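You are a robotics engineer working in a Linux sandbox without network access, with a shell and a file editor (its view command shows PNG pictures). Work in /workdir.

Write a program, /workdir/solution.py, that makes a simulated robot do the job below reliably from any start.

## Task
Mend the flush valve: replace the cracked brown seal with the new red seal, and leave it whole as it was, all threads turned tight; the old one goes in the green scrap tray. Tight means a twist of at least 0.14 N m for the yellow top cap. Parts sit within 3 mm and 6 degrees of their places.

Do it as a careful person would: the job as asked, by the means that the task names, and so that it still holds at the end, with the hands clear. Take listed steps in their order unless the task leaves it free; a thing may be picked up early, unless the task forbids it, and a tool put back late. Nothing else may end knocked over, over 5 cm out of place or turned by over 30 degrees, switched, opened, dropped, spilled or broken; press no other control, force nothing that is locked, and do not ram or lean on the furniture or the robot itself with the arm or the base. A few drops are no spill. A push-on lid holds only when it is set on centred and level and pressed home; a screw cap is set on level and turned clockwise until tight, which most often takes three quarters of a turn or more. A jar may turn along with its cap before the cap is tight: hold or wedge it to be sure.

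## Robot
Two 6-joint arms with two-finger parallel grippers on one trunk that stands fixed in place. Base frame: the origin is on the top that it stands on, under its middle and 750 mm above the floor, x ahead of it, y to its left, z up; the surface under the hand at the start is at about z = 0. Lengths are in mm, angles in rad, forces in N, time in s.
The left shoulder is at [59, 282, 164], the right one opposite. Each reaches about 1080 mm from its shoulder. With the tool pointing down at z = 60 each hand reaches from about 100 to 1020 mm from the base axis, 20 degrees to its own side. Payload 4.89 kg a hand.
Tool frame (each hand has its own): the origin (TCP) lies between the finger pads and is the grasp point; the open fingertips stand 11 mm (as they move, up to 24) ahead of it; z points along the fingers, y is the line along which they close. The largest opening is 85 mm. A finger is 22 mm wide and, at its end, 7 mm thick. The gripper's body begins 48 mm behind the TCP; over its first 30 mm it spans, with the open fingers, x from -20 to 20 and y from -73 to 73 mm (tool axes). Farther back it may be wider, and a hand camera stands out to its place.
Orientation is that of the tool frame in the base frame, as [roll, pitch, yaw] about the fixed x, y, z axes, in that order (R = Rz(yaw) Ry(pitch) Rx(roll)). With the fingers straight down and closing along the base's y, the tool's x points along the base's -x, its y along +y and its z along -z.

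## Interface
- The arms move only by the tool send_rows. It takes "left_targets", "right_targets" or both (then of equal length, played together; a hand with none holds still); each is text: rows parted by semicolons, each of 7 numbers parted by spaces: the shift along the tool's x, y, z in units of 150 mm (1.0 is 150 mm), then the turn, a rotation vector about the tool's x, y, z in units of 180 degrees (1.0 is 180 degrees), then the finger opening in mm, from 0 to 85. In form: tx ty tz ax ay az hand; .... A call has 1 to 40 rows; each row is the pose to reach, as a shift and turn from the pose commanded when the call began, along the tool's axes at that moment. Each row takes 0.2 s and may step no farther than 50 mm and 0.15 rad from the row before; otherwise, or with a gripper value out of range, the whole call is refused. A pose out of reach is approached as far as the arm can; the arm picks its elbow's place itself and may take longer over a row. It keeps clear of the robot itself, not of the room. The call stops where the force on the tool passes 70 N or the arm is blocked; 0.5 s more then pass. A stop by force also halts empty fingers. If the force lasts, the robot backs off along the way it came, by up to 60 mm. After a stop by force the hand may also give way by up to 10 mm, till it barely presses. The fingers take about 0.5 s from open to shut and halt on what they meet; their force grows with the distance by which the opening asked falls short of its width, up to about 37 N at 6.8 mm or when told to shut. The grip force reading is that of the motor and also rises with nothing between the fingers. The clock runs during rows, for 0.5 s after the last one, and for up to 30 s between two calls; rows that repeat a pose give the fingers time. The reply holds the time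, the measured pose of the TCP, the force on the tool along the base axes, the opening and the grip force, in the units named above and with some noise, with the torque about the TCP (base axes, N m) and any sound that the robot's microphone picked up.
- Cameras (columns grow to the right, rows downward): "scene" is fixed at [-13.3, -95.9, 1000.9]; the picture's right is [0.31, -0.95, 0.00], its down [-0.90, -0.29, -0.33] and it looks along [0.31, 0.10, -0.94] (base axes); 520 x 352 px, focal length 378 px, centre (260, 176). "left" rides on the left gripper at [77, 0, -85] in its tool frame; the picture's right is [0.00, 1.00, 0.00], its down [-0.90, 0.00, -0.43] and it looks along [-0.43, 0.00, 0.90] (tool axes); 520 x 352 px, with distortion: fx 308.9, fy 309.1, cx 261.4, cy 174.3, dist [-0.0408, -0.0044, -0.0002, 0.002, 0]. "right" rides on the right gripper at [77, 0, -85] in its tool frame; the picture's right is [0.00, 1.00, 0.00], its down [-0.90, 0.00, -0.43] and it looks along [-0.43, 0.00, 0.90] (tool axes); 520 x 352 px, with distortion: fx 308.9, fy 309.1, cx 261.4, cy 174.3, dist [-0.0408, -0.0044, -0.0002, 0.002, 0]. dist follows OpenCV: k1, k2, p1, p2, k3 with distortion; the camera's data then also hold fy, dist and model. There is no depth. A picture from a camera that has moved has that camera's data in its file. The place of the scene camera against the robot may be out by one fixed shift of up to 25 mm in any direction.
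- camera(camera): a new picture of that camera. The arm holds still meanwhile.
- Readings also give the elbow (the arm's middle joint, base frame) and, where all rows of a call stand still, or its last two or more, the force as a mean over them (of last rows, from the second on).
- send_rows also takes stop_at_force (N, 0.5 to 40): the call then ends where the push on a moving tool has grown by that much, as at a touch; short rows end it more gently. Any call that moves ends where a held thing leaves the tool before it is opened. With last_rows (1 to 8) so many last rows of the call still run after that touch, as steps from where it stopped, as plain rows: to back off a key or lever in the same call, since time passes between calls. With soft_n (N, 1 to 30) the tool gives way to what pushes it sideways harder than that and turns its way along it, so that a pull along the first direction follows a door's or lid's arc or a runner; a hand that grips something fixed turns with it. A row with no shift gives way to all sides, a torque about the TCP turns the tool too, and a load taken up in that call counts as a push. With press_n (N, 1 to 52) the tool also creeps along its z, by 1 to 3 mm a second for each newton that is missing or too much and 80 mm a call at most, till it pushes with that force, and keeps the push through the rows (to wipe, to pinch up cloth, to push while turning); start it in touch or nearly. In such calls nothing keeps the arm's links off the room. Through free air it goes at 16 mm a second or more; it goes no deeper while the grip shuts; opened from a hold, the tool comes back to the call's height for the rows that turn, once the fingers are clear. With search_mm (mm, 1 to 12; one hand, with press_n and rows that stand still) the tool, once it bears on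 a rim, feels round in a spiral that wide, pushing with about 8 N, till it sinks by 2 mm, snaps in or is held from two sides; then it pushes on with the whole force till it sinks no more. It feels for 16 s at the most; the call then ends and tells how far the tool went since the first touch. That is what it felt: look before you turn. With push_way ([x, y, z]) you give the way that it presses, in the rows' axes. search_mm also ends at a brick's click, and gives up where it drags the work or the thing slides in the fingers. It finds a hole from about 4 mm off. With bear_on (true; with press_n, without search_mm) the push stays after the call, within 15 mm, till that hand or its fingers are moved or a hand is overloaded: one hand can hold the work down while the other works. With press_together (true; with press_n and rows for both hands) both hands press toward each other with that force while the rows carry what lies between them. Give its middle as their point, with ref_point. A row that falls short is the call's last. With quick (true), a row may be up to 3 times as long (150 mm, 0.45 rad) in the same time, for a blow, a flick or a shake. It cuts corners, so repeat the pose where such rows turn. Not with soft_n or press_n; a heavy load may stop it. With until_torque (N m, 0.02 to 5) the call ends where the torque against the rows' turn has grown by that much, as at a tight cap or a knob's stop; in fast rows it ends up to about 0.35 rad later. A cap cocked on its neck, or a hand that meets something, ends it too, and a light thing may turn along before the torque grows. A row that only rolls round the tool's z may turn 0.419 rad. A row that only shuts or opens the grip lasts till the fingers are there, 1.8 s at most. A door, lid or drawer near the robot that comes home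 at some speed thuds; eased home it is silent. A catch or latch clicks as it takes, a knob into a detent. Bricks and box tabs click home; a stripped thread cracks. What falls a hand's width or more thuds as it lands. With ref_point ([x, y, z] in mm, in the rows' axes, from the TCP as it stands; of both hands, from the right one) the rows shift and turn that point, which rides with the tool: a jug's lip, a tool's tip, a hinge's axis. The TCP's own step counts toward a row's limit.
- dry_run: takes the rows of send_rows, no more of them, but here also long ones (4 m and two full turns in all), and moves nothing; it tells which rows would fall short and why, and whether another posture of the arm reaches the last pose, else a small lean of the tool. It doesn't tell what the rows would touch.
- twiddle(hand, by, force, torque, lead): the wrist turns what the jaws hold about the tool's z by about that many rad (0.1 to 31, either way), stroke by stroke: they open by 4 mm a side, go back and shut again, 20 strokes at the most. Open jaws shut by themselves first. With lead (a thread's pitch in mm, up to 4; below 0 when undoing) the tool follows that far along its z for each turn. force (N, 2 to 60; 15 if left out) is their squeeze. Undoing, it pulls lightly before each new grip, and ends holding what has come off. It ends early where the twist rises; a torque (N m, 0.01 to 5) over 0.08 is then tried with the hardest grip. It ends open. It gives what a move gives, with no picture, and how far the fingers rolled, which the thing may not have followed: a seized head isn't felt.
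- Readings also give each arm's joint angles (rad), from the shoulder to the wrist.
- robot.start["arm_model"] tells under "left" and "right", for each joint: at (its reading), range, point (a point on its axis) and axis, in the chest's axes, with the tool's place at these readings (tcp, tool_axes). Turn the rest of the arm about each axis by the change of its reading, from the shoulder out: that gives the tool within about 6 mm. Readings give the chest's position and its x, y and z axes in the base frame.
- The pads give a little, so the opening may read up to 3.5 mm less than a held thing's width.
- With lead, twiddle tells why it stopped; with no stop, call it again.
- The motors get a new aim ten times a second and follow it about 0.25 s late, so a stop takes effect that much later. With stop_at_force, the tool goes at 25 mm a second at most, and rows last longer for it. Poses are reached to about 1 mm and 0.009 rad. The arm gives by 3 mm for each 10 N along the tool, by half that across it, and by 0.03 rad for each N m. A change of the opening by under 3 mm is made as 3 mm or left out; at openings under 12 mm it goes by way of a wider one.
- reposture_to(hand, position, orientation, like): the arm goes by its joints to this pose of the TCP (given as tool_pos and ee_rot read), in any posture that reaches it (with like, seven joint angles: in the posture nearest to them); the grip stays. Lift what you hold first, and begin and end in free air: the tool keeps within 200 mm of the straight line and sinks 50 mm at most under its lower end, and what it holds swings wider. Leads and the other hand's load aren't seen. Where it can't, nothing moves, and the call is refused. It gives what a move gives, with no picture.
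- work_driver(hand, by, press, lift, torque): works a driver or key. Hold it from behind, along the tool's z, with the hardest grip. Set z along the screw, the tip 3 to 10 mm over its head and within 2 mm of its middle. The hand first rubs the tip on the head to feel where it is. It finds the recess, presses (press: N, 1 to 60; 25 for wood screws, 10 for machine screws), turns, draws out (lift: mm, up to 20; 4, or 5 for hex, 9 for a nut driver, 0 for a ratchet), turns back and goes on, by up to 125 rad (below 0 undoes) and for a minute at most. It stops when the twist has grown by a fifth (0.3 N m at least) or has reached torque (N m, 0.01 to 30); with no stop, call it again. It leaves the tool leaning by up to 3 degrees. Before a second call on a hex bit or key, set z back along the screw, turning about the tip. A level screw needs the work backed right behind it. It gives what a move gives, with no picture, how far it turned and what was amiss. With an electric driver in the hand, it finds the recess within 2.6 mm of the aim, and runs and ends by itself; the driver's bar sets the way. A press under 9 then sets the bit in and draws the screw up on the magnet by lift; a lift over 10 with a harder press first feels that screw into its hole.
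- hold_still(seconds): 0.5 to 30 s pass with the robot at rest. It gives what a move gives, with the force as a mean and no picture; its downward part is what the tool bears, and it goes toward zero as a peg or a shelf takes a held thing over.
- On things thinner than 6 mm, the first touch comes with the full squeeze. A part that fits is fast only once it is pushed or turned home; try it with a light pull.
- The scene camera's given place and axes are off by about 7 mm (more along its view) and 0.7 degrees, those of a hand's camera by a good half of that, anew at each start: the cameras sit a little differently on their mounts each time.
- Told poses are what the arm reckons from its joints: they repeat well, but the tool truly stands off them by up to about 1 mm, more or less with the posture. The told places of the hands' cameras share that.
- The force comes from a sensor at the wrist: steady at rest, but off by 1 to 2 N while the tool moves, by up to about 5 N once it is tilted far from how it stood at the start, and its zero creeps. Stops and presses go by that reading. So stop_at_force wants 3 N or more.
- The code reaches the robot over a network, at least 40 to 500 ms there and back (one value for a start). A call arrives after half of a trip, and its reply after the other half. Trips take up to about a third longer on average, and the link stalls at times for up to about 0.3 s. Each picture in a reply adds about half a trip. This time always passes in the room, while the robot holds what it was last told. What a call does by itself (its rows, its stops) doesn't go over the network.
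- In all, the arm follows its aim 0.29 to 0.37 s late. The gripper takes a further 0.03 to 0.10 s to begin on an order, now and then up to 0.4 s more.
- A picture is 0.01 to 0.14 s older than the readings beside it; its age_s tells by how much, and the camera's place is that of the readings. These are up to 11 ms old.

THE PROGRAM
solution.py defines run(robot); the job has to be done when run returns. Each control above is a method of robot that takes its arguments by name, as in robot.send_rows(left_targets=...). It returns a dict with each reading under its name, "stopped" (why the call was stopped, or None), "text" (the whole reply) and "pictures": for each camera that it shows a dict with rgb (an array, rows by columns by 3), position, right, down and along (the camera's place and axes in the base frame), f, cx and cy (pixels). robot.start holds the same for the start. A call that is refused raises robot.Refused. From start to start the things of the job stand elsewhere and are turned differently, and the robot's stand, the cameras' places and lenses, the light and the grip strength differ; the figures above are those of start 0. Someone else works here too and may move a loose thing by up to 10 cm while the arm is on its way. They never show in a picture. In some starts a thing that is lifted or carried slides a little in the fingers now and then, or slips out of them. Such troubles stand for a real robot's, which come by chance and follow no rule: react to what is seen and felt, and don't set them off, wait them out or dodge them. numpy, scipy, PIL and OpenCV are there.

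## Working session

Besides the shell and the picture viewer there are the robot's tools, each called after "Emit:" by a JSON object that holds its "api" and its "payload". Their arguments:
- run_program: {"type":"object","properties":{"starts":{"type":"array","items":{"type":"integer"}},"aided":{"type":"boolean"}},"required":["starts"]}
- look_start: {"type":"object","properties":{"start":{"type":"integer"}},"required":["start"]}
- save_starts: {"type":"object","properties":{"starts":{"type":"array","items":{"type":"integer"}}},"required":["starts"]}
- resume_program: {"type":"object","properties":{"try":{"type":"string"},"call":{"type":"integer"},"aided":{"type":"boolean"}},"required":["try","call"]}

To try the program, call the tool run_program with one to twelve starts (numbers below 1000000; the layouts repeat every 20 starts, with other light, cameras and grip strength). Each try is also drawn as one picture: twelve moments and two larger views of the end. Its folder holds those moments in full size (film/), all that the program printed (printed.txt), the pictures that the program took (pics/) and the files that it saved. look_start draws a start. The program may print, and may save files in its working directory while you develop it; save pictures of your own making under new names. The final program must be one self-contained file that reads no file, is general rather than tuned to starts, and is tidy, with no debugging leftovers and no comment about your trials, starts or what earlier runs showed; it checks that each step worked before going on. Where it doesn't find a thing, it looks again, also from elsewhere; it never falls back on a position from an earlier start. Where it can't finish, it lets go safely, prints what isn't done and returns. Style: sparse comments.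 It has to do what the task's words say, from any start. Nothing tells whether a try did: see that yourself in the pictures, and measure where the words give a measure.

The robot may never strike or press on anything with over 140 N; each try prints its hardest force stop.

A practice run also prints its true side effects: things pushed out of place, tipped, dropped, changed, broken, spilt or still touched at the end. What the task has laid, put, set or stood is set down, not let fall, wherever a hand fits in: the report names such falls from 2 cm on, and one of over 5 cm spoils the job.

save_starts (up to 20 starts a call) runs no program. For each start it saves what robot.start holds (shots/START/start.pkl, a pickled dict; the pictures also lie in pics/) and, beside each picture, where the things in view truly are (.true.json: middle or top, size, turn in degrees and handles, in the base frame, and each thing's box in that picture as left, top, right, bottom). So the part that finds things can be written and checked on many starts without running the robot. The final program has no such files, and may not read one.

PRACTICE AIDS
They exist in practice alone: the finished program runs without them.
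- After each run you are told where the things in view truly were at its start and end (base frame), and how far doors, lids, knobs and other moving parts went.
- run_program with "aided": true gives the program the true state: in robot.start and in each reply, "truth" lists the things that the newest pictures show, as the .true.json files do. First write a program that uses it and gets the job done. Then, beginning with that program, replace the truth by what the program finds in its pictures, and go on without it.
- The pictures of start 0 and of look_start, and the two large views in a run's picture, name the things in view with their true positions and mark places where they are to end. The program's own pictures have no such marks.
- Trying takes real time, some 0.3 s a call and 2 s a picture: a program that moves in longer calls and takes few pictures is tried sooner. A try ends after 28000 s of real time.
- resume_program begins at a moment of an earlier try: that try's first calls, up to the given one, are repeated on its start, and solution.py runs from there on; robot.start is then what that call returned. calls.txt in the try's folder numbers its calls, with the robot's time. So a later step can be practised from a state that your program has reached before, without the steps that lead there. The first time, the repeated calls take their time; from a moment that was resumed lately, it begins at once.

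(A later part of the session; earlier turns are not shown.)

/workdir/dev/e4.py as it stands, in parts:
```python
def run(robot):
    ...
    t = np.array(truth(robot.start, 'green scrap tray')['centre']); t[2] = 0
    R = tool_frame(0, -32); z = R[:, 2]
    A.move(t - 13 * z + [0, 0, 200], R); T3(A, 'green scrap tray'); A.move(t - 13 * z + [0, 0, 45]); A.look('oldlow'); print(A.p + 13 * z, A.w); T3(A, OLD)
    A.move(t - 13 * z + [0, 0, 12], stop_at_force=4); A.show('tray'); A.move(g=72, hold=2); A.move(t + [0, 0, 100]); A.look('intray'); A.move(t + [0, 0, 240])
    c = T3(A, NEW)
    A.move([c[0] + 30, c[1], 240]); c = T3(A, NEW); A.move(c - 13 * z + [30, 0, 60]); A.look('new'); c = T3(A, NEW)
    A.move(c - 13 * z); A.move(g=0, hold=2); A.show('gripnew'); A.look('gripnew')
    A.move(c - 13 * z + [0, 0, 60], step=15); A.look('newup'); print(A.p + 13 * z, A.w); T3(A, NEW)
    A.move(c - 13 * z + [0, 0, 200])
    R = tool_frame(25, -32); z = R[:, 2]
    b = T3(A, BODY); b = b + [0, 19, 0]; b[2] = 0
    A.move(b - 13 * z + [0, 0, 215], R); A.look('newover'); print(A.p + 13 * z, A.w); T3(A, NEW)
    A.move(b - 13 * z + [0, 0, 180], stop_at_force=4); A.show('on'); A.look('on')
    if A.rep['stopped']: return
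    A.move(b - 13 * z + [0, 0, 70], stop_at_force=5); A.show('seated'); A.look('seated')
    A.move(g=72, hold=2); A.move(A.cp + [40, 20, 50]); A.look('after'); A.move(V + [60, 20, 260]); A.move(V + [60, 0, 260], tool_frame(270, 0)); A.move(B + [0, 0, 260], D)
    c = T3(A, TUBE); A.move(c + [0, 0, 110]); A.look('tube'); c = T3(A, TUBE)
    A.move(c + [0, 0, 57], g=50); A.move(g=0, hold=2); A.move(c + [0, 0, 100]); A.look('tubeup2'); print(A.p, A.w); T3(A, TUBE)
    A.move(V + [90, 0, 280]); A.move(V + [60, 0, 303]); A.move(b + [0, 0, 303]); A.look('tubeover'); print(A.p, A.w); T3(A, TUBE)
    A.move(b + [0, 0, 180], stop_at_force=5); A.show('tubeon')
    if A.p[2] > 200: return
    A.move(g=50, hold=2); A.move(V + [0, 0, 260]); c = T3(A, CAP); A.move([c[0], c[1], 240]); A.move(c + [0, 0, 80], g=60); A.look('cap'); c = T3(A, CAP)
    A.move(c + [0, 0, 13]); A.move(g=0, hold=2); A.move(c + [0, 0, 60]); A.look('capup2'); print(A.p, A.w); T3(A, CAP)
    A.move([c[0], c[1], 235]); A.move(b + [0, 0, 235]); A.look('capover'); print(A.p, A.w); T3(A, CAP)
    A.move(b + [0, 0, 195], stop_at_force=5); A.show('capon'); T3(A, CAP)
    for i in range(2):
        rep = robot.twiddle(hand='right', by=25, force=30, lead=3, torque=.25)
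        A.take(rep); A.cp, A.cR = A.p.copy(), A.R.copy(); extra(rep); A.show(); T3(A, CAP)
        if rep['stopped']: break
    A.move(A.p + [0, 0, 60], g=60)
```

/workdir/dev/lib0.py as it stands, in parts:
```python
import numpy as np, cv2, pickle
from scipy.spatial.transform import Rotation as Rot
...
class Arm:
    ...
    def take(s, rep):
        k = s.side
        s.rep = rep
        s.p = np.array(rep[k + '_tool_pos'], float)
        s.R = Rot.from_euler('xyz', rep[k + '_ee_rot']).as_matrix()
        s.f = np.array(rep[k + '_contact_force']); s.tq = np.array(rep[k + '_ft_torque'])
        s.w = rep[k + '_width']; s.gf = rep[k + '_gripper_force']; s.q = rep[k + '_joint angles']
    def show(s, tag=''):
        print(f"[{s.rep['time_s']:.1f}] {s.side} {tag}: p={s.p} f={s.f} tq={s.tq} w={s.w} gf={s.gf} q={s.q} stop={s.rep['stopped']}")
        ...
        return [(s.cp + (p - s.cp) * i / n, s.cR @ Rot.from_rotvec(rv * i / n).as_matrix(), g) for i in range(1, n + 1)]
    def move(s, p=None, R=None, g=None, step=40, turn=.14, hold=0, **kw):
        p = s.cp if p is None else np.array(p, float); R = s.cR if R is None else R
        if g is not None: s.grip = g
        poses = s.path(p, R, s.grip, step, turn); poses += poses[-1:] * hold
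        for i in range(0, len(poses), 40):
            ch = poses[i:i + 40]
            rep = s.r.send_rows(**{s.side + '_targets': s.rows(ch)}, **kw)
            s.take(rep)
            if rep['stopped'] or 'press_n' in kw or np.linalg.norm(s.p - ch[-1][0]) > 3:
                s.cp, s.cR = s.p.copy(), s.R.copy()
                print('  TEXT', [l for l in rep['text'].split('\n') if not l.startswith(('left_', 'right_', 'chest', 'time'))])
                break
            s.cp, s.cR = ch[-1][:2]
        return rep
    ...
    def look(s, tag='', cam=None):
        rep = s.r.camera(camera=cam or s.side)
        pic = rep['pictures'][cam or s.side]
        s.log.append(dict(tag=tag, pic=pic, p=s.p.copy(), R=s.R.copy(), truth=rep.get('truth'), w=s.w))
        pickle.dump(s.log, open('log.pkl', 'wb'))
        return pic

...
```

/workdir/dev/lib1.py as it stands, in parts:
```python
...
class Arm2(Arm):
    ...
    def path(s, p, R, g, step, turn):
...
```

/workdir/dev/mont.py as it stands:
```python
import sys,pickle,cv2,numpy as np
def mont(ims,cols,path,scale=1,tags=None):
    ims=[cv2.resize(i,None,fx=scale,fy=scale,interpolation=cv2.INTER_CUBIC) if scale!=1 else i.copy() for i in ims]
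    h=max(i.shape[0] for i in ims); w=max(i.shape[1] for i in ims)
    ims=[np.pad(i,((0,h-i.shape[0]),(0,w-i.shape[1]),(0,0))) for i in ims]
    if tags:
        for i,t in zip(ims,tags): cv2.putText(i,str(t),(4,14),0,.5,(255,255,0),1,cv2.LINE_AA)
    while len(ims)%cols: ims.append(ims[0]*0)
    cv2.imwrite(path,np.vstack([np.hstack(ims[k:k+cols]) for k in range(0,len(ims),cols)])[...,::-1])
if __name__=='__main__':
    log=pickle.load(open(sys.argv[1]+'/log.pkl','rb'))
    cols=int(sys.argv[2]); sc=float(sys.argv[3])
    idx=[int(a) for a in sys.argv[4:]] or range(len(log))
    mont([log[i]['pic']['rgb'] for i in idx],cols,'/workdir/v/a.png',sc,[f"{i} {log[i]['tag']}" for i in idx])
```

Emit:
{"api": "run_program", "payload": {"starts": [0], "aided": true}}

```text
start 0: the program ran to its end; ended at 214 s after 87 calls; force stops 0; side effects: valve seal is still touched; picture: runs/005_start0/film.png
truly, at the start (base frame, mm): new red seal middle [225.0, -145.0, 25.0], turned -90.0 degrees; grey lift tube middle [255.0, 45.0, 128.0], turned -90.0 degrees; blue float middle [255.0, 45.0, 141.0], turned -90.0 degrees; yellow top cap middle [255.0, 45.0, 190.0], turned -90.0 degrees; cracked brown seal middle [255.0, 45.0, 75.0], turned -90.0 degrees; valve scrap top [240.0, 210.0, 12.0], turned -90.0 degrees; flush valve leaflet middle [539.0, 23.0, 133.0], turned -88.0 degrees; pale blue wash basin middle [530.0, -537.0, 50.0], turned -90.0 degrees; small orange t-shirt middle [529.0, -546.0, 36.0], its own corners (two of the hem, then the upper outer ends) [[615.0, -532.0, 6.0], [537.0, -550.0, 5.0], [481.0, -447.0, 5.0], [586.0, -620.0, 5.0]], the middle of its top edge [439.0, -518.0, 6.0], 21% lying open; green scrap tray middle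 [240.0, 210.0, 21.0], turned -90.0 degrees; flush valve body middle [255.0, 26.0, 103.0], turned -90.0 degrees; valve repair board middle [285.0, 35.0, 31.0], turned -90.0 degrees
truly, at the end (base frame, mm): new red seal middle [254.0, 45.0, 181.0], turned -65.0 degrees; grey lift tube middle [366.0, -45.0, 58.0], turned -89.0 degrees; blue float middle [365.0, -45.0, 71.0], turned -90.0 degrees; cracked brown seal middle [242.0, 211.0, 15.0], turned -107.0 degrees; valve scrap top [240.0, 210.0, 12.0], turned -90.0 degrees; flush valve body middle [255.0, 27.0, 103.0], turned -90.0 degrees; valve repair board middle [285.0, 35.0, 31.0], turned -90.0 degrees; green scrap tray middle [240.0, 210.0, 21.0], turned -90.0 degrees; flush valve leaflet middle [539.0, 23.0, 133.0], turned -88.0 degrees
[250.3  44.7 302. ] 22.0
    grey lift tube [252.0, 45.0, 245.0] -89.0 0
[363.9 -45.1 130. ] 22.0
    grey lift tube [366.0, -45.0, 74.0] -89.0 0
  TEXT ["right joints allow a turn about the tool's z of: [2.443, -3.665]", "stopped in row 1 (right hand): the force on the tool changed by as much as was asked; the commanded pose now lies on the row's line, as far along as the tool got"]
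    cracked brown seal [254.0, 46.0, 75.0] -89.0 0
[178.8] right gripold: p=[260.1  48.2  86.1] f=[0.2 0.  0.5] tq=[ 0.04  0.01 -0.02] w=53.2 gf=36.0 q=[0.806, 0.433, 0.0, 1.696, 1.6, 1.381, -2.826] stop=None
[253.65649058  45.18860374 209.77537475] 52.0
    cracked brown seal [256.0, 46.0, 210.0] -81.0 2
    green scrap tray [240.0, 210.0, 21.0] -90.0 0
[239.41104956 209.8         44.67537475] 52.0
    cracked brown seal [242.0, 209.0, 45.0] -106.0 2
  TEXT ["right joints allow a turn about the tool's z of: [5.236, -0.698]", "stopped in row 1 (right hand): the force on the tool changed by as much as was asked; the commanded pose now lies on the row's line, as far along as the tool got"]
[189.7] right tray: p=[246.  209.2  35. ] f=[ 0.4 -0.1  2.1] tq=[ 0.07  0.02 -0.05] w=52.0 gf=31.9 q=[0.916, 0.689, 0.0, 1.466, 1.789, 1.136, -2.309] stop=stopped in row 1 (right hand): the force on the tool changed by as much as was asked; the commanded pose now lies on the row's line, as far along as the tool got
    new red seal [225.0, -145.0, 25.0] -90.0 0
    new red seal [225.0, -145.0, 25.0] -90.0 0
    new red seal [225.0, -145.0, 25.0] -90.0 0
[203.7] right gripnew: p=[ 232.7 -145.    36. ] f=[ 0.3 -0.3  0.3] tq=[ 0.06  0.04 -0.04] w=53.6 gf=36.9 q=[0.405, 0.098, 0.0, 2.328, 1.904, 1.36, -2.794] stop=None
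[ 224.91104956 -145.5          84.67537475] 53.6
    new red seal [224.0, -145.0, 84.0] -90.0 2
    flush valve body [255.0, 27.0, 103.0] -90.0 0
[255.05649058  46.58860374 214.47537475] 53.6
    new red seal [254.0, 45.0, 214.0] -65.0 2
  TEXT ["right joints allow a turn about the tool's z of: [5.76, -0.175]", "stopped in row 1 (right hand): the force on the tool changed by as much as was asked; the commanded pose now lies on the row's line, as far along as the tool got"]
[213.8] right on: p=[261.7  49.  192.2] f=[ 0.5 -0.4  0.1] tq=[ 0.1  -0.02 -0.06] w=53.6 gf=36.4 q=[0.803, 0.326, 0.0, 1.553, 1.354, 1.377, -2.824] stop=stopped in row 1 (right hand): the force on the tool changed by as much as was asked; the commanded pose now lies on the row's line, as far along as the tool got
```

```bash
cd /workdir; head -32 runs/005_start0/printed.txt | cut -c1-150; python3 - <<'EOF'
import sys; sys.path.insert(0,'dev')
from mont import *
log=pickle.load(open('runs/005_start0/log.pkl','rb'))
print([(i,l['tag']) for i,l in enumerate(log)])
EOF
python3 dev/mont.py runs/005_start0 3 1 11 12 13 14 15 16 17 18 19 20 21 22
```

```text
  TEXT ['fingers rolled: -12.933', 'strokes: 6']
  TEXT ['fingers rolled: -6.283', 'strokes: 3', 'stopped: it has come off its thread and is still held']
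[255.1  45.2 238.2] 36.0
    yellow top cap [255.0, 45.0, 225.0] 92.0 1
  TEXT ["right joints allow a turn about the tool's z of: [2.269, -3.665]"]
[371.7  55.6  47.5] 36.0
    yellow top cap [370.0, 55.0, 32.0] 92.0 1
  TEXT ["right joints allow a turn about the tool's z of: [2.269, -3.665]", "stopped in row 1 (right hand): the force on the tool changed by as much a
    grey lift tube [253.0, 45.0, 128.0] -89.0 0
[250.3  44.7 302. ] 22.0
    grey lift tube [252.0, 45.0, 245.0] -89.0 0
[363.9 -45.1 130. ] 22.0
    grey lift tube [366.0, -45.0, 74.0] -89.0 0
  TEXT ["right joints allow a turn about the tool's z of: [2.443, -3.665]", "stopped in row 1 (right hand): the force on the tool changed by as much a
    cracked brown seal [254.0, 46.0, 75.0] -89.0 0
[178.8] right gripold: p=[260.1  48.2  86.1] f=[0.2 0.  0.5] tq=[ 0.04  0.01 -0.02] w=53.2 gf=36.0 q=[0.806, 0.433, 0.0, 1.696, 1.6, 1.381, -2.826] st
[253.65649058  45.18860374 209.77537475] 52.0
    cracked brown seal [256.0, 46.0, 210.0] -81.0 2
    green scrap tray [240.0, 210.0, 21.0] -90.0 0
[239.41104956 209.8         44.67537475] 52.0
    cracked brown seal [242.0, 209.0, 45.0] -106.0 2
  TEXT ["right joints allow a turn about the tool's z of: [5.236, -0.698]", "stopped in row 1 (right hand): the force on the tool changed by as much a
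[189.7] right tray: p=[246.  209.2  35. ] f=[ 0.4 -0.1  2.1] tq=[ 0.07  0.02 -0.05] w=52.0 gf=31.9 q=[0.916, 0.689, 0.0, 1.466, 1.789, 1.136, -2.309] 
    new red seal [225.0, -145.0, 25.0] -90.0 0
    new red seal [225.0, -145.0, 25.0] -90.0 0
    new red seal [225.0, -145.0, 25.0] -90.0 0
[203.7] right gripnew: p=[ 232.7 -145.    36. ] f=[ 0.3 -0.3  0.3] tq=[ 0.06  0.04 -0.04] w=53.6 gf=36.9 q=[0.405, 0.098, 0.0, 2.328, 1.904, 1.36, -2.
[ 224.91104956 -145.5          84.67537475] 53.6
    new red seal [224.0, -145.0, 84.0] -90.0 2
    flush valve body [255.0, 27.0, 103.0] -90.0 0
[255.05649058  46.58860374 214.47537475] 53.6
    new red seal [254.0, 45.0, 214.0] -65.0 2
[(0, 'above'), (1, 'above270'), (2, 'above360'), (3, 'above100'), (4, 'atcap'), (5, 'capup'), (6, 'caplow'), (7, 'nocap'), (8, 'griptube'), (9, 'tubeup'), (10, 'tubelow'), (11, 'slant'), (12, 'slant2'), (13, 'atold'), (14, 'gripold'), (15, 'oldup'), (16, 'oldlow'), (17, 'intray'), (18, 'new'), (19, 'gripnew'), (20, 'newup'), (21, 'newover'), (22, 'on')]
```

View /workdir/v/a.png

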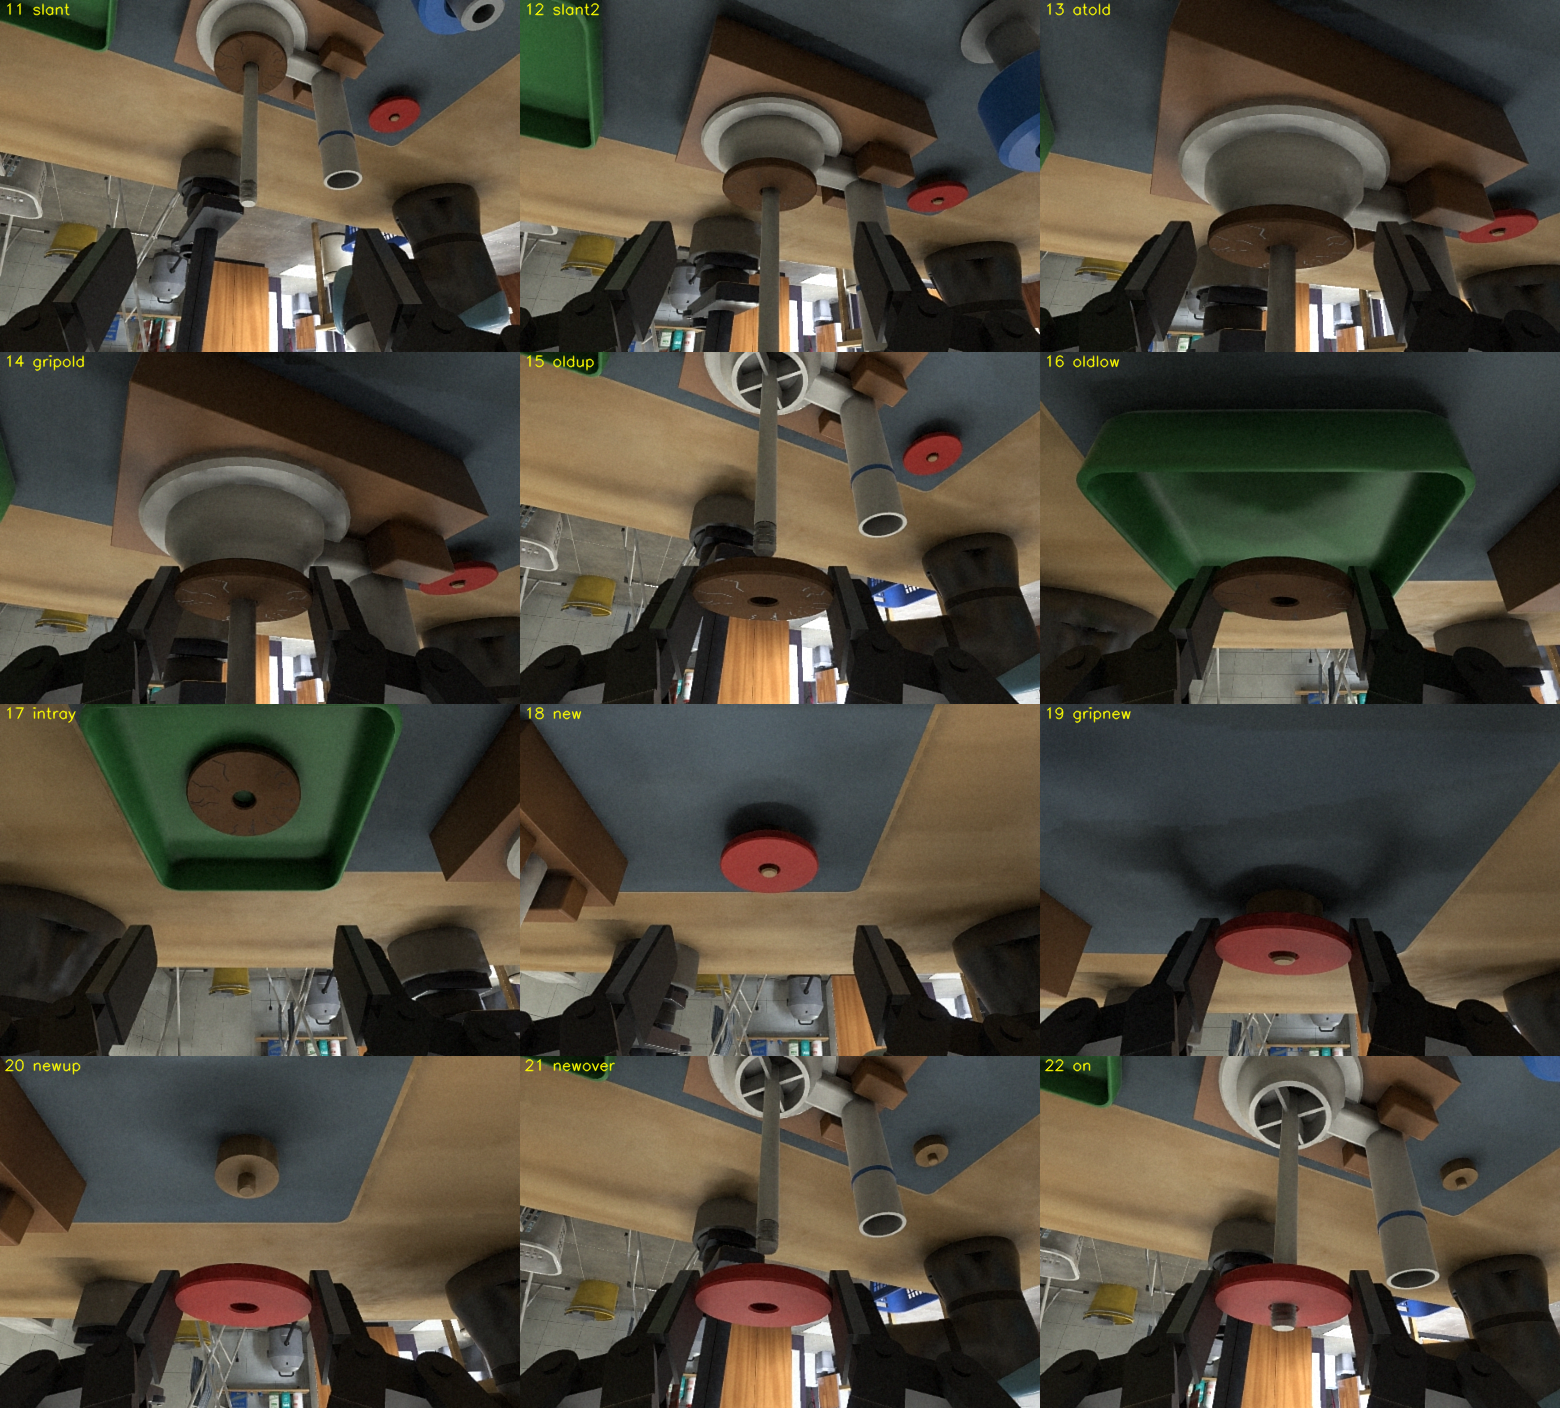

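```bash
cd /workdir/dev; python3 - <<'EOF'
s=open('lib0.py').read()
s=s.replace("if rep['stopped'] or 'press_n' in kw or np.linalg.norm(s.p - ch[-1][0]) > 3:","if rep['stopped'] or 'press_n' in kw or np.linalg.norm(s.p - ch[-1][0]) > 8:")
s=s.replace("        pic = rep['pictures'][cam or s.side]\n","        pic = rep['pictures'][cam or s.side]; s.take(rep)\n")
s=s.replace("turn=.14, hold=0,","turn=.14, hold=2,")
s=s.replace("if not l.startswith(('left_', 'right_', 'chest', 'time'))","if not l.startswith(('left', 'right', 'chest', 'time'))")
s=s.replace("import numpy as np, cv2, pickle","import numpy as np, cv2, pickle, builtins\ndef print(*a):\n    with open('dbg.txt','a') as f: builtins.print(*a,file=f)")
open('lib0.py','w').write(s)
s=open('e4.py').read()
s=s.replace("""    A.move(b - 13 * z + [0, 0, 180], stop_at_force=4); A.show('on'); A.look('on')
    if A.rep['stopped']: return
    A.move(b - 13 * z + [0, 0, 70], stop_at_force=5); A.show('seated'); A.look('seated')
""","""    for i in range(3):
        A.move(b - 13 * z + [0, 0, 70], stop_at_force=6); A.show('seated'); A.look('seated')
        if A.p[2] < 92: break
    else: return
""")
s=s.replace("""    A.move(b + [0, 0, 180], stop_at_force=5); A.show('tubeon')
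    if A.p[2] > 200: return
""","""    for i in range(3):
        A.move(b + [0, 0, 180], stop_at_force=6); A.show('tubeon')
        if A.p[2] < 195: break
    else: return
""")
s=s.replace("    A.move(c - 13 * z + [0, 0, 200])\n","    A.move(c - 13 * z + [0, 0, 200])\n")
s=s.replace("b = b + [0, 19, 0]; b[2] = 0\n","b = b + [0, 19, 0]; b[2] = 0; print('b', b)\n")
open('e4.py','w').write(s)
EOF
cat lib0.py kin0.py lib1.py e4.py > ../solution.py
```

```text
(no output)
```

Emit:
{"api": "run_program", "payload": {"starts": [0,2,7,10,13,19], "aided": true}}

```text
start 0: the program crashed; ended at 11 s after 5 calls; force stops 0; side effects: none; picture: runs/006_start0/film.png
truly, at the start (base frame, mm): new red seal middle [225.0, -145.0, 25.0], turned -90.0 degrees; grey lift tube middle [255.0, 45.0, 128.0], turned -90.0 degrees; blue float middle [255.0, 45.0, 141.0], turned -90.0 degrees; yellow top cap middle [255.0, 45.0, 190.0], turned -90.0 degrees; cracked brown seal middle [255.0, 45.0, 75.0], turned -90.0 degrees; valve scrap top [240.0, 210.0, 12.0], turned -90.0 degrees; flush valve leaflet middle [539.0, 23.0, 133.0], turned -88.0 degrees; pale blue wash basin middle [530.0, -537.0, 50.0], turned -90.0 degrees; small orange t-shirt middle [529.0, -546.0, 36.0], its own corners (two of the hem, then the upper outer ends) [[615.0, -532.0, 6.0], [537.0, -550.0, 5.0], [481.0, -447.0, 5.0], [586.0, -620.0, 5.0]], the middle of its top edge [439.0, -518.0, 6.0], 21% lying open; green scrap tray middle [240.0, 210.0, 21.0], turned -90.0 degrees; flush valve body middle [255.0, 26.0, 103.0], turned -90.0 degrees; valve repair board middle [285.0, 35.0, 31.0], turned -90.0 degrees
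truly, at the end (base frame, mm): new red seal middle [225.0, -145.0, 25.0], turned -90.0 degrees; grey lift tube middle [255.0, 45.0, 128.0], turned -90.0 degrees; blue float middle [255.0, 45.0, 141.0], turned -90.0 degrees; yellow top cap middle [255.0, 45.0, 190.0], turned -90.0 degrees; cracked brown seal middle [255.0, 45.0, 75.0], turned -90.0 degrees; valve scrap top [240.0, 210.0, 12.0], turned -90.0 degrees; flush valve body middle [255.0, 26.0, 103.0], turned -90.0 degrees; valve repair board middle [285.0, 35.0, 31.0], turned -90.0 degrees; green scrap tray middle [240.0, 210.0, 21.0], turned -90.0 degrees; flush valve leaflet middle [539.0, 23.0, 133.0], turned -88.0 degrees
Traceback (most recent call last):
  File "solution.py", line 163, in run
    A.move(V + [0, 0, 260], D); A.look('above')
                                ~~~~~~^^^^^^^^^
  File "solution.py", line 56, in look
    pic = rep['pictures'][cam or s.side]; s.take(rep)
                                          ~~~~~~^^^^^
  File "solution.py", line 21, in take
    s.p = np.array(rep[k + '_tool_pos'], float)
                   ~~~^^^^^^^^^^^^^^^^^
KeyError: 'right_tool_pos'

start 2: the program crashed; ended at 11 s after 5 calls; force stops 0; side effects: none; picture: runs/006_start2/film.png
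truly, at the start (base frame, mm): new red seal middle [225.0, 5.0, 25.0], turned -90.0 degrees; grey lift tube middle [255.0, 195.0, 128.0], turned -90.0 degrees; blue float middle [255.0, 195.0, 141.0], turned -90.0 degrees; yellow top cap middle [255.0, 195.0, 190.0], turned -90.0 degrees; cracked brown seal middle [255.0, 195.0, 75.0], turned -90.0 degrees; valve scrap top [240.0, 360.0, 12.0], turned -90.0 degrees; small orange t-shirt middle [529.0, -396.0, 36.0], its own corners (two of the hem, then the upper outer ends) [[615.0, -382.0, 6.0], [537.0, -400.0, 5.0], [481.0, -297.0, 5.0], [586.0, -470.0, 5.0]], the middle of its top edge [439.0, -368.0, 6.0], 21% lying open; pale blue wash basin middle [530.0, -387.0, 50.0], turned -90.0 degrees; flush valve body middle [255.0, 176.0, 103.0], turned -90.0 degrees; green scrap tray middle [240.0, 360.0, 21.0], turned -90.0 degrees; valve repair board middle [285.0, 185.0, 31.0], turned -90.0 degrees; flush valve leaflet middle [541.0, 170.0, 133.0], turned -92.0 degrees
truly, at the end (base frame, mm): new red seal middle [225.0, 5.0, 25.0], turned -90.0 degrees; grey lift tube middle [255.0, 195.0, 128.0], turned -90.0 degrees; blue float middle [255.0, 195.0, 141.0], turned -90.0 degrees; yellow top cap middle [255.0, 195.0, 190.0], turned -90.0 degrees; cracked brown seal middle [255.0, 195.0, 75.0], turned -90.0 degrees; valve scrap top [240.0, 360.0, 12.0], turned -90.0 degrees; flush valve body middle [255.0, 176.0, 103.0], turned -90.0 degrees; valve repair board middle [285.0, 185.0, 31.0], turned -90.0 degrees; flush valve leaflet middle [541.0, 170.0, 133.0], turned -92.0 degrees; green scrap tray middle [240.0, 360.0, 21.0], turned -90.0 degrees
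Traceback (most recent call last):
  File "solution.py", line 163, in run
    A.move(V + [0, 0, 260], D); A.look('above')
                                ~~~~~~^^^^^^^^^
  File "solution.py", line 56, in look
    pic = rep['pictures'][cam or s.side]; s.take(rep)
                                          ~~~~~~^^^^^
  File "solution.py", line 21, in take
    s.p = np.array(rep[k + '_tool_pos'], float)
                   ~~~^^^^^^^^^^^^^^^^^
KeyError: 'right_tool_pos'

start 7: the program crashed; ended at 13 s after 5 calls; force stops 0; side effects: none; picture: runs/006_start7/film.png
truly, at the start (base frame, mm): new red seal middle [275.0, -95.0, 25.0], turned -90.0 degrees; grey lift tube middle [305.0, 95.0, 128.0], turned -90.0 degrees; blue float middle [305.0, 95.0, 141.0], turned -90.0 degrees; yellow top cap middle [305.0, 95.0, 190.0], turned -90.0 degrees; cracked brown seal middle [305.0, 95.0, 75.0], turned -90.0 degrees; valve scrap top [290.0, 260.0, 12.0], turned -90.0 degrees; small orange t-shirt middle [579.0, -496.0, 36.0], its own corners (two of the hem, then the upper outer ends) [[665.0, -482.0, 6.0], [587.0, -500.0, 5.0], [531.0, -397.0, 5.0], [636.0, -570.0, 5.0]], the middle of its top edge [489.0, -468.0, 6.0], 21% lying open; pale blue wash basin middle [580.0, -487.0, 50.0], turned -90.0 degrees; flush valve body middle [305.0, 76.0, 103.0], turned -90.0 degrees; green scrap tray middle [290.0, 260.0, 21.0], turned -90.0 degrees; valve repair board middle [335.0, 85.0, 31.0], turned -90.0 degrees; flush valve leaflet middle [603.0, 52.0, 133.0], turned -86.0 degrees
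truly, at the end (base frame, mm): new red seal middle [275.0, -95.0, 25.0], turned -90.0 degrees; grey lift tube middle [305.0, 95.0, 128.0], turned -90.0 degrees; blue float middle [305.0, 95.0, 141.0], turned -90.0 degrees; yellow top cap middle [305.0, 95.0, 190.0], turned -90.0 degrees; cracked brown seal middle [305.0, 95.0, 75.0], turned -90.0 degrees; valve scrap top [290.0, 260.0, 12.0], turned -90.0 degrees; flush valve body middle [305.0, 76.0, 103.0], turned -90.0 degrees; valve repair board middle [335.0, 85.0, 31.0], turned -90.0 degrees; green scrap tray middle [290.0, 260.0, 21.0], turned -90.0 degrees; flush valve leaflet middle [603.0, 52.0, 133.0], turned -86.0 degrees
Traceback (most recent call last):
  File "solution.py", line 163, in run
    A.move(V + [0, 0, 260], D); A.look('above')
                                ~~~~~~^^^^^^^^^
  File "solution.py", line 56, in look
    pic = rep['pictures'][cam or s.side]; s.take(rep)
                                          ~~~~~~^^^^^
  File "solution.py", line 21, in take
    s.p = np.array(rep[k + '_tool_pos'], float)
                   ~~~^^^^^^^^^^^^^^^^^
KeyError: 'right_tool_pos'

start 10: the program crashed; ended at 9 s after 5 calls; force stops 0; side effects: none; picture: runs/006_start10/film.png
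truly, at the start (base frame, mm): new red seal middle [275.0, -145.0, 25.0], turned -90.0 degrees; grey lift tube middle [305.0, 45.0, 128.0], turned -90.0 degrees; blue float middle [305.0, 45.0, 141.0], turned -90.0 degrees; yellow top cap middle [305.0, 45.0, 190.0], turned -90.0 degrees; cracked brown seal middle [305.0, 45.0, 75.0], turned -90.0 degrees; valve scrap top [290.0, 210.0, 12.0], turned -90.0 degrees; flush valve body middle [305.0, 26.0, 103.0], turned -90.0 degrees; flush valve leaflet middle [582.0, 6.0, 133.0], turned -91.0 degrees; valve repair board middle [335.0, 35.0, 31.0], turned -90.0 degrees; green scrap tray middle [290.0, 210.0, 21.0], turned -90.0 degrees
truly, at the end (base frame, mm): new red seal middle [275.0, -145.0, 25.0], turned -90.0 degrees; grey lift tube middle [305.0, 45.0, 128.0], turned -90.0 degrees; blue float middle [305.0, 45.0, 141.0], turned -90.0 degrees; yellow top cap middle [305.0, 45.0, 190.0], turned -90.0 degrees; cracked brown seal middle [305.0, 45.0, 75.0], turned -90.0 degrees; valve scrap top [290.0, 210.0, 12.0], turned -90.0 degrees; flush valve body middle [305.0, 26.0, 103.0], turned -90.0 degrees; valve repair board middle [335.0, 35.0, 31.0], turned -90.0 degrees; green scrap tray middle [290.0, 210.0, 21.0], turned -90.0 degrees; flush valve leaflet middle [582.0, 6.0, 133.0], turned -91.0 degrees
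Traceback (most recent call last):
  File "solution.py", line 163, in run
    A.move(V + [0, 0, 260], D); A.look('above')
                                ~~~~~~^^^^^^^^^
  File "solution.py", line 56, in look
    pic = rep['pictures'][cam or s.side]; s.take(rep)
                                          ~~~~~~^^^^^
  File "solution.py", line 21, in take
    s.p = np.array(rep[k + '_tool_pos'], float)
                   ~~~^^^^^^^^^^^^^^^^^
KeyError: 'right_tool_pos'

start 13: the program crashed; ended at 12 s after 5 calls; force stops 0; side effects: none; picture: runs/006_start13/film.png
truly, at the start (base frame, mm): new red seal middle [175.0, -145.0, 25.0], turned -90.0 degrees; grey lift tube middle [205.0, 45.0, 128.0], turned -90.0 degrees; blue float middle [205.0, 45.0, 141.0], turned -90.0 degrees; yellow top cap middle [205.0, 45.0, 190.0], turned -90.0 degrees; cracked brown seal middle [205.0, 45.0, 75.0], turned -90.0 degrees; valve scrap top [190.0, 210.0, 12.0], turned -90.0 degrees; flush valve leaflet middle [503.0, -2.0, 133.0], turned -90.0 degrees; pale blue wash basin middle [480.0, -537.0, 50.0], turned -90.0 degrees; small orange t-shirt middle [479.0, -546.0, 36.0], its own corners (two of the hem, then the upper outer ends) [[565.0, -532.0, 6.0], [487.0, -550.0, 5.0], [431.0, -447.0, 5.0], [536.0, -620.0, 5.0]], the middle of its top edge [389.0, -518.0, 6.0], 21% lying open; green scrap tray middle [190.0, 210.0, 21.0], turned -90.0 degrees
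truly, at the end (base frame, mm): new red seal middle [175.0, -145.0, 25.0], turned -90.0 degrees; grey lift tube middle [205.0, 45.0, 128.0], turned -90.0 degrees; blue float middle [205.0, 45.0, 141.0], turned -90.0 degrees; yellow top cap middle [205.0, 45.0, 190.0], turned -90.0 degrees; cracked brown seal middle [205.0, 45.0, 75.0], turned -90.0 degrees; valve scrap top [190.0, 210.0, 12.0], turned -90.0 degrees; flush valve body middle [205.0, 26.0, 103.0], turned -90.0 degrees; valve repair board middle [235.0, 35.0, 31.0], turned -90.0 degrees; green scrap tray middle [190.0, 210.0, 21.0], turned -90.0 degrees; flush valve leaflet middle [503.0, -2.0, 133.0], turned -90.0 degrees
Traceback (most recent call last):
  File "solution.py", line 163, in run
    A.move(V + [0, 0, 260], D); A.look('above')
                                ~~~~~~^^^^^^^^^
  File "solution.py", line 56, in look
    pic = rep['pictures'][cam or s.side]; s.take(rep)
                                          ~~~~~~^^^^^
  File "solution.py", line 21, in take
    s.p = np.array(rep[k + '_tool_pos'], float)
                   ~~~^^^^^^^^^^^^^^^^^
KeyError: 'right_tool_pos'

start 19: the program crashed; ended at 10 s after 5 calls; force stops 0; side effects: none; picture: runs/006_start19/film.png
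truly, at the start (base frame, mm): new red seal middle [125.0, -145.0, 25.0], turned -90.0 degrees; grey lift tube middle [155.0, 45.0, 128.0], turned -90.0 degrees; blue float middle [155.0, 45.0, 141.0], turned -90.0 degrees; yellow top cap middle [155.0, 45.0, 190.0], turned -90.0 degrees; cracked brown seal middle [155.0, 45.0, 75.0], turned -90.0 degrees; valve scrap top [140.0, 210.0, 12.0], turned -90.0 degrees; flush valve leaflet middle [431.0, -14.0, 133.0], turned -89.0 degrees; pale blue wash basin middle [430.0, -537.0, 50.0], turned -90.0 degrees; small orange t-shirt middle [429.0, -546.0, 36.0], its own corners (two of the hem, then the upper outer ends) [[515.0, -532.0, 6.0], [437.0, -550.0, 5.0], [381.0, -447.0, 5.0], [486.0, -620.0, 5.0]], the middle of its top edge [339.0, -518.0, 6.0], 21% lying open
truly, at the end (base frame, mm): new red seal middle [125.0, -145.0, 25.0], turned -90.0 degrees; grey lift tube middle [155.0, 45.0, 128.0], turned -90.0 degrees; blue float middle [155.0, 45.0, 141.0], turned -90.0 degrees; yellow top cap middle [155.0, 45.0, 190.0], turned -90.0 degrees; cracked brown seal middle [155.0, 45.0, 75.0], turned -90.0 degrees; valve scrap top [140.0, 210.0, 12.0], turned -90.0 degrees; flush valve body middle [155.0, 26.0, 103.0], turned -90.0 degrees; valve repair board middle [185.0, 35.0, 31.0], turned -90.0 degrees; green scrap tray middle [140.0, 210.0, 21.0], turned -90.0 degrees; flush valve leaflet middle [431.0, -14.0, 133.0], turned -89.0 degrees
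Traceback (most recent call last):
  File "solution.py", line 163, in run
    A.move(V + [0, 0, 260], D); A.look('above')
                                ~~~~~~^^^^^^^^^
  File "solution.py", line 56, in look
    pic = rep['pictures'][cam or s.side]; s.take(rep)
                                          ~~~~~~^^^^^
  File "solution.py", line 21, in take
    s.p = np.array(rep[k + '_tool_pos'], float)
                   ~~~^^^^^^^^^^^^^^^^^
KeyError: 'right_tool_pos'
```

```bash
cd /workdir/dev; sed -i "s/\[cam or s.side\]; s.take(rep)/[cam or s.side]/" lib0.py; cat lib0.py kin0.py lib1.py e4.py > ../solution.py
```

```text
(no output)
```

Emit:
{"api": "run_program", "payload": {"starts": [2,7,10,19], "aided": true}}

```text
start 2: the program crashed; ended at 108 s after 66 calls; force stops 0; side effects: valve body tipped; valve body was pushed out of place; valve seal worn was dropped, not set down; picture: runs/007_start2/film.png
truly, at the start (base frame, mm): new red seal middle [225.0, 5.0, 25.0], turned -90.0 degrees; grey lift tube middle [255.0, 195.0, 128.0], turned -90.0 degrees; blue float middle [255.0, 195.0, 141.0], turned -90.0 degrees; yellow top cap middle [255.0, 195.0, 190.0], turned -90.0 degrees; cracked brown seal middle [255.0, 195.0, 75.0], turned -90.0 degrees; valve scrap top [240.0, 360.0, 12.0], turned -90.0 degrees; small orange t-shirt middle [529.0, -396.0, 36.0], its own corners (two of the hem, then the upper outer ends) [[615.0, -382.0, 6.0], [537.0, -400.0, 5.0], [481.0, -297.0, 5.0], [586.0, -470.0, 5.0]], the middle of its top edge [439.0, -368.0, 6.0], 21% lying open; pale blue wash basin middle [530.0, -387.0, 50.0], turned -90.0 degrees; flush valve body middle [255.0, 176.0, 103.0], turned -90.0 degrees; green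 scrap tray middle [240.0, 360.0, 21.0], turned -90.0 degrees; valve repair board middle [285.0, 185.0, 31.0], turned -90.0 degrees; flush valve leaflet middle [541.0, 170.0, 133.0], turned -92.0 degrees
truly, at the end (base frame, mm): new red seal middle [225.0, 5.0, 25.0], turned -90.0 degrees; grey lift tube middle [97.0, 190.0, 35.0], turned -67.0 degrees; blue float middle [77.0, 181.0, 29.0], turned -70.0 degrees; yellow top cap middle [44.0, 165.0, 20.0], turned -64.0 degrees; cracked brown seal middle [143.0, 213.0, 49.0], turned -62.0 degrees; valve scrap top [240.0, 360.0, 12.0], turned -90.0 degrees; flush valve body middle [128.0, 184.0, 41.0], turned -64.0 degrees; valve repair board middle [285.0, 185.0, 31.0], turned -90.0 degrees; green scrap tray middle [240.0, 360.0, 21.0], turned -90.0 degrees; flush valve leaflet middle [541.0, 170.0, 133.0], turned -92.0 degrees
Traceback (most recent call last):
  File "solution.py", line 194, in run
    A.move(t - 13 * z + [0, 0, 12], stop_at_force=4); A.show('tray'); A.move(g=72, hold=2); A.move(t + [0, 0, 100]); A.look('intray'); A.move(t + [0, 0, 240])
                                                                                                                                       ~~~~~~^^^^^^^^^^^^^^^^^
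  File "solution.py", line 41, in move
    poses = s.path(p, R, s.grip, step, turn); poses += poses[-1:] * hold
  File "solution.py", line 148, in path
    raise Exception('no path')
Exception: no path

start 7: the program ran to its end; ended at 431 s after 131 calls; force stops 0; side effects: none; picture: runs/007_start7/film.png
truly, at the start (base frame, mm): new red seal middle [275.0, -95.0, 25.0], turned -90.0 degrees; grey lift tube middle [305.0, 95.0, 128.0], turned -90.0 degrees; blue float middle [305.0, 95.0, 141.0], turned -90.0 degrees; yellow top cap middle [305.0, 95.0, 190.0], turned -90.0 degrees; cracked brown seal middle [305.0, 95.0, 75.0], turned -90.0 degrees; valve scrap top [290.0, 260.0, 12.0], turned -90.0 degrees; small orange t-shirt middle [579.0, -496.0, 36.0], its own corners (two of the hem, then the upper outer ends) [[665.0, -482.0, 6.0], [587.0, -500.0, 5.0], [531.0, -397.0, 5.0], [636.0, -570.0, 5.0]], the middle of its top edge [489.0, -468.0, 6.0], 21% lying open; pale blue wash basin middle [580.0, -487.0, 50.0], turned -90.0 degrees; flush valve body middle [305.0, 76.0, 103.0], turned -90.0 degrees; green scrap tray middle [290.0, 260.0, 21.0], turned -90.0 degrees; valve repair board middle [335.0, 85.0, 31.0], turned -90.0 degrees; flush valve leaflet middle [603.0, 52.0, 133.0], turned -86.0 degrees
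truly, at the end (base frame, mm): new red seal middle [304.0, 95.0, 75.0], turned -64.0 degrees; grey lift tube middle [303.0, 96.0, 128.0], turned -90.0 degrees; blue float middle [303.0, 96.0, 141.0], turned -90.0 degrees; yellow top cap middle [304.0, 96.0, 190.0], turned -10.0 degrees; cracked brown seal middle [290.0, 260.0, 15.0], turned -113.0 degrees; valve scrap top [290.0, 260.0, 12.0], turned -90.0 degrees; flush valve body middle [305.0, 77.0, 103.0], turned -89.0 degrees; valve repair board middle [335.0, 85.0, 31.0], turned -90.0 degrees; green scrap tray middle [290.0, 260.0, 21.0], turned -90.0 degrees; flush valve leaflet middle [603.0, 52.0, 133.0], turned -86.0 degrees

start 10: the program ran to its end; ended at 373 s after 131 calls; force stops 0; side effects: none; picture: runs/007_start10/film.png
truly, at the start (base frame, mm): new red seal middle [275.0, -145.0, 25.0], turned -90.0 degrees; grey lift tube middle [305.0, 45.0, 128.0], turned -90.0 degrees; blue float middle [305.0, 45.0, 141.0], turned -90.0 degrees; yellow top cap middle [305.0, 45.0, 190.0], turned -90.0 degrees; cracked brown seal middle [305.0, 45.0, 75.0], turned -90.0 degrees; valve scrap top [290.0, 210.0, 12.0], turned -90.0 degrees; flush valve body middle [305.0, 26.0, 103.0], turned -90.0 degrees; flush valve leaflet middle [582.0, 6.0, 133.0], turned -91.0 degrees; valve repair board middle [335.0, 35.0, 31.0], turned -90.0 degrees; green scrap tray middle [290.0, 210.0, 21.0], turned -90.0 degrees
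truly, at the end (base frame, mm): new red seal middle [305.0, 46.0, 75.0], turned -65.0 degrees; grey lift tube middle [304.0, 45.0, 128.0], turned -123.0 degrees; blue float middle [304.0, 46.0, 141.0], turned -125.0 degrees; yellow top cap middle [304.0, 46.0, 190.0], turned -3.0 degrees; cracked brown seal middle [287.0, 210.0, 15.0], turned -115.0 degrees; valve scrap top [290.0, 210.0, 12.0], turned -90.0 degrees; flush valve body middle [305.0, 27.0, 103.0], turned -89.0 degrees; valve repair board middle [335.0, 35.0, 31.0], turned -90.0 degrees; green scrap tray middle [290.0, 210.0, 21.0], turned -90.0 degrees; flush valve leaflet middle [582.0, 6.0, 133.0], turned -91.0 degrees

start 19: the program crashed; ended at 82 s after 57 calls; force stops 0; side effects: valve seal worn is still touched; picture: runs/007_start19/film.png
truly, at the start (base frame, mm): new red seal middle [125.0, -145.0, 25.0], turned -90.0 degrees; grey lift tube middle [155.0, 45.0, 128.0], turned -90.0 degrees; blue float middle [155.0, 45.0, 141.0], turned -90.0 degrees; yellow top cap middle [155.0, 45.0, 190.0], turned -90.0 degrees; cracked brown seal middle [155.0, 45.0, 75.0], turned -90.0 degrees; valve scrap top [140.0, 210.0, 12.0], turned -90.0 degrees; flush valve leaflet middle [431.0, -14.0, 133.0], turned -89.0 degrees; pale blue wash basin middle [430.0, -537.0, 50.0], turned -90.0 degrees; small orange t-shirt middle [429.0, -546.0, 36.0], its own corners (two of the hem, then the upper outer ends) [[515.0, -532.0, 6.0], [437.0, -550.0, 5.0], [381.0, -447.0, 5.0], [486.0, -620.0, 5.0]], the middle of its top edge [339.0, -518.0, 6.0], 21% lying open
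truly, at the end (base frame, mm): new red seal middle [125.0, -145.0, 25.0], turned -90.0 degrees; grey lift tube middle [146.0, 43.0, 265.0], turned -90.0 degrees; blue float middle [144.0, 42.0, 277.0], turned -90.0 degrees; yellow top cap middle [142.0, 40.0, 325.0], turned -88.0 degrees; cracked brown seal middle [150.0, 44.0, 212.0], turned -89.0 degrees; valve scrap top [139.0, 210.0, 12.0], turned -90.0 degrees; flush valve body middle [149.0, 24.0, 238.0], turned -88.0 degrees; valve repair board middle [185.0, 35.0, 31.0], turned -90.0 degrees; green scrap tray middle [139.0, 210.0, 21.0], turned -90.0 degrees; flush valve leaflet middle [431.0, -14.0, 133.0], turned -89.0 degrees
Traceback (most recent call last):
  File "solution.py", line 191, in run
    t = np.array(truth(robot.start, 'green scrap tray')['centre']); t[2] = 0
                 ~~~~~^^^^^^^^^^^^^^^^^^^^^^^^^^^^^^^^^
  File "solution.py", line 68, in truth
    return [x for x in t if x['name'] == name][0]
           ~~~~~~~~~~~~~~~~~~~~~~~~~~~~~~~~~~~^^^
IndexError: list index out of range
```

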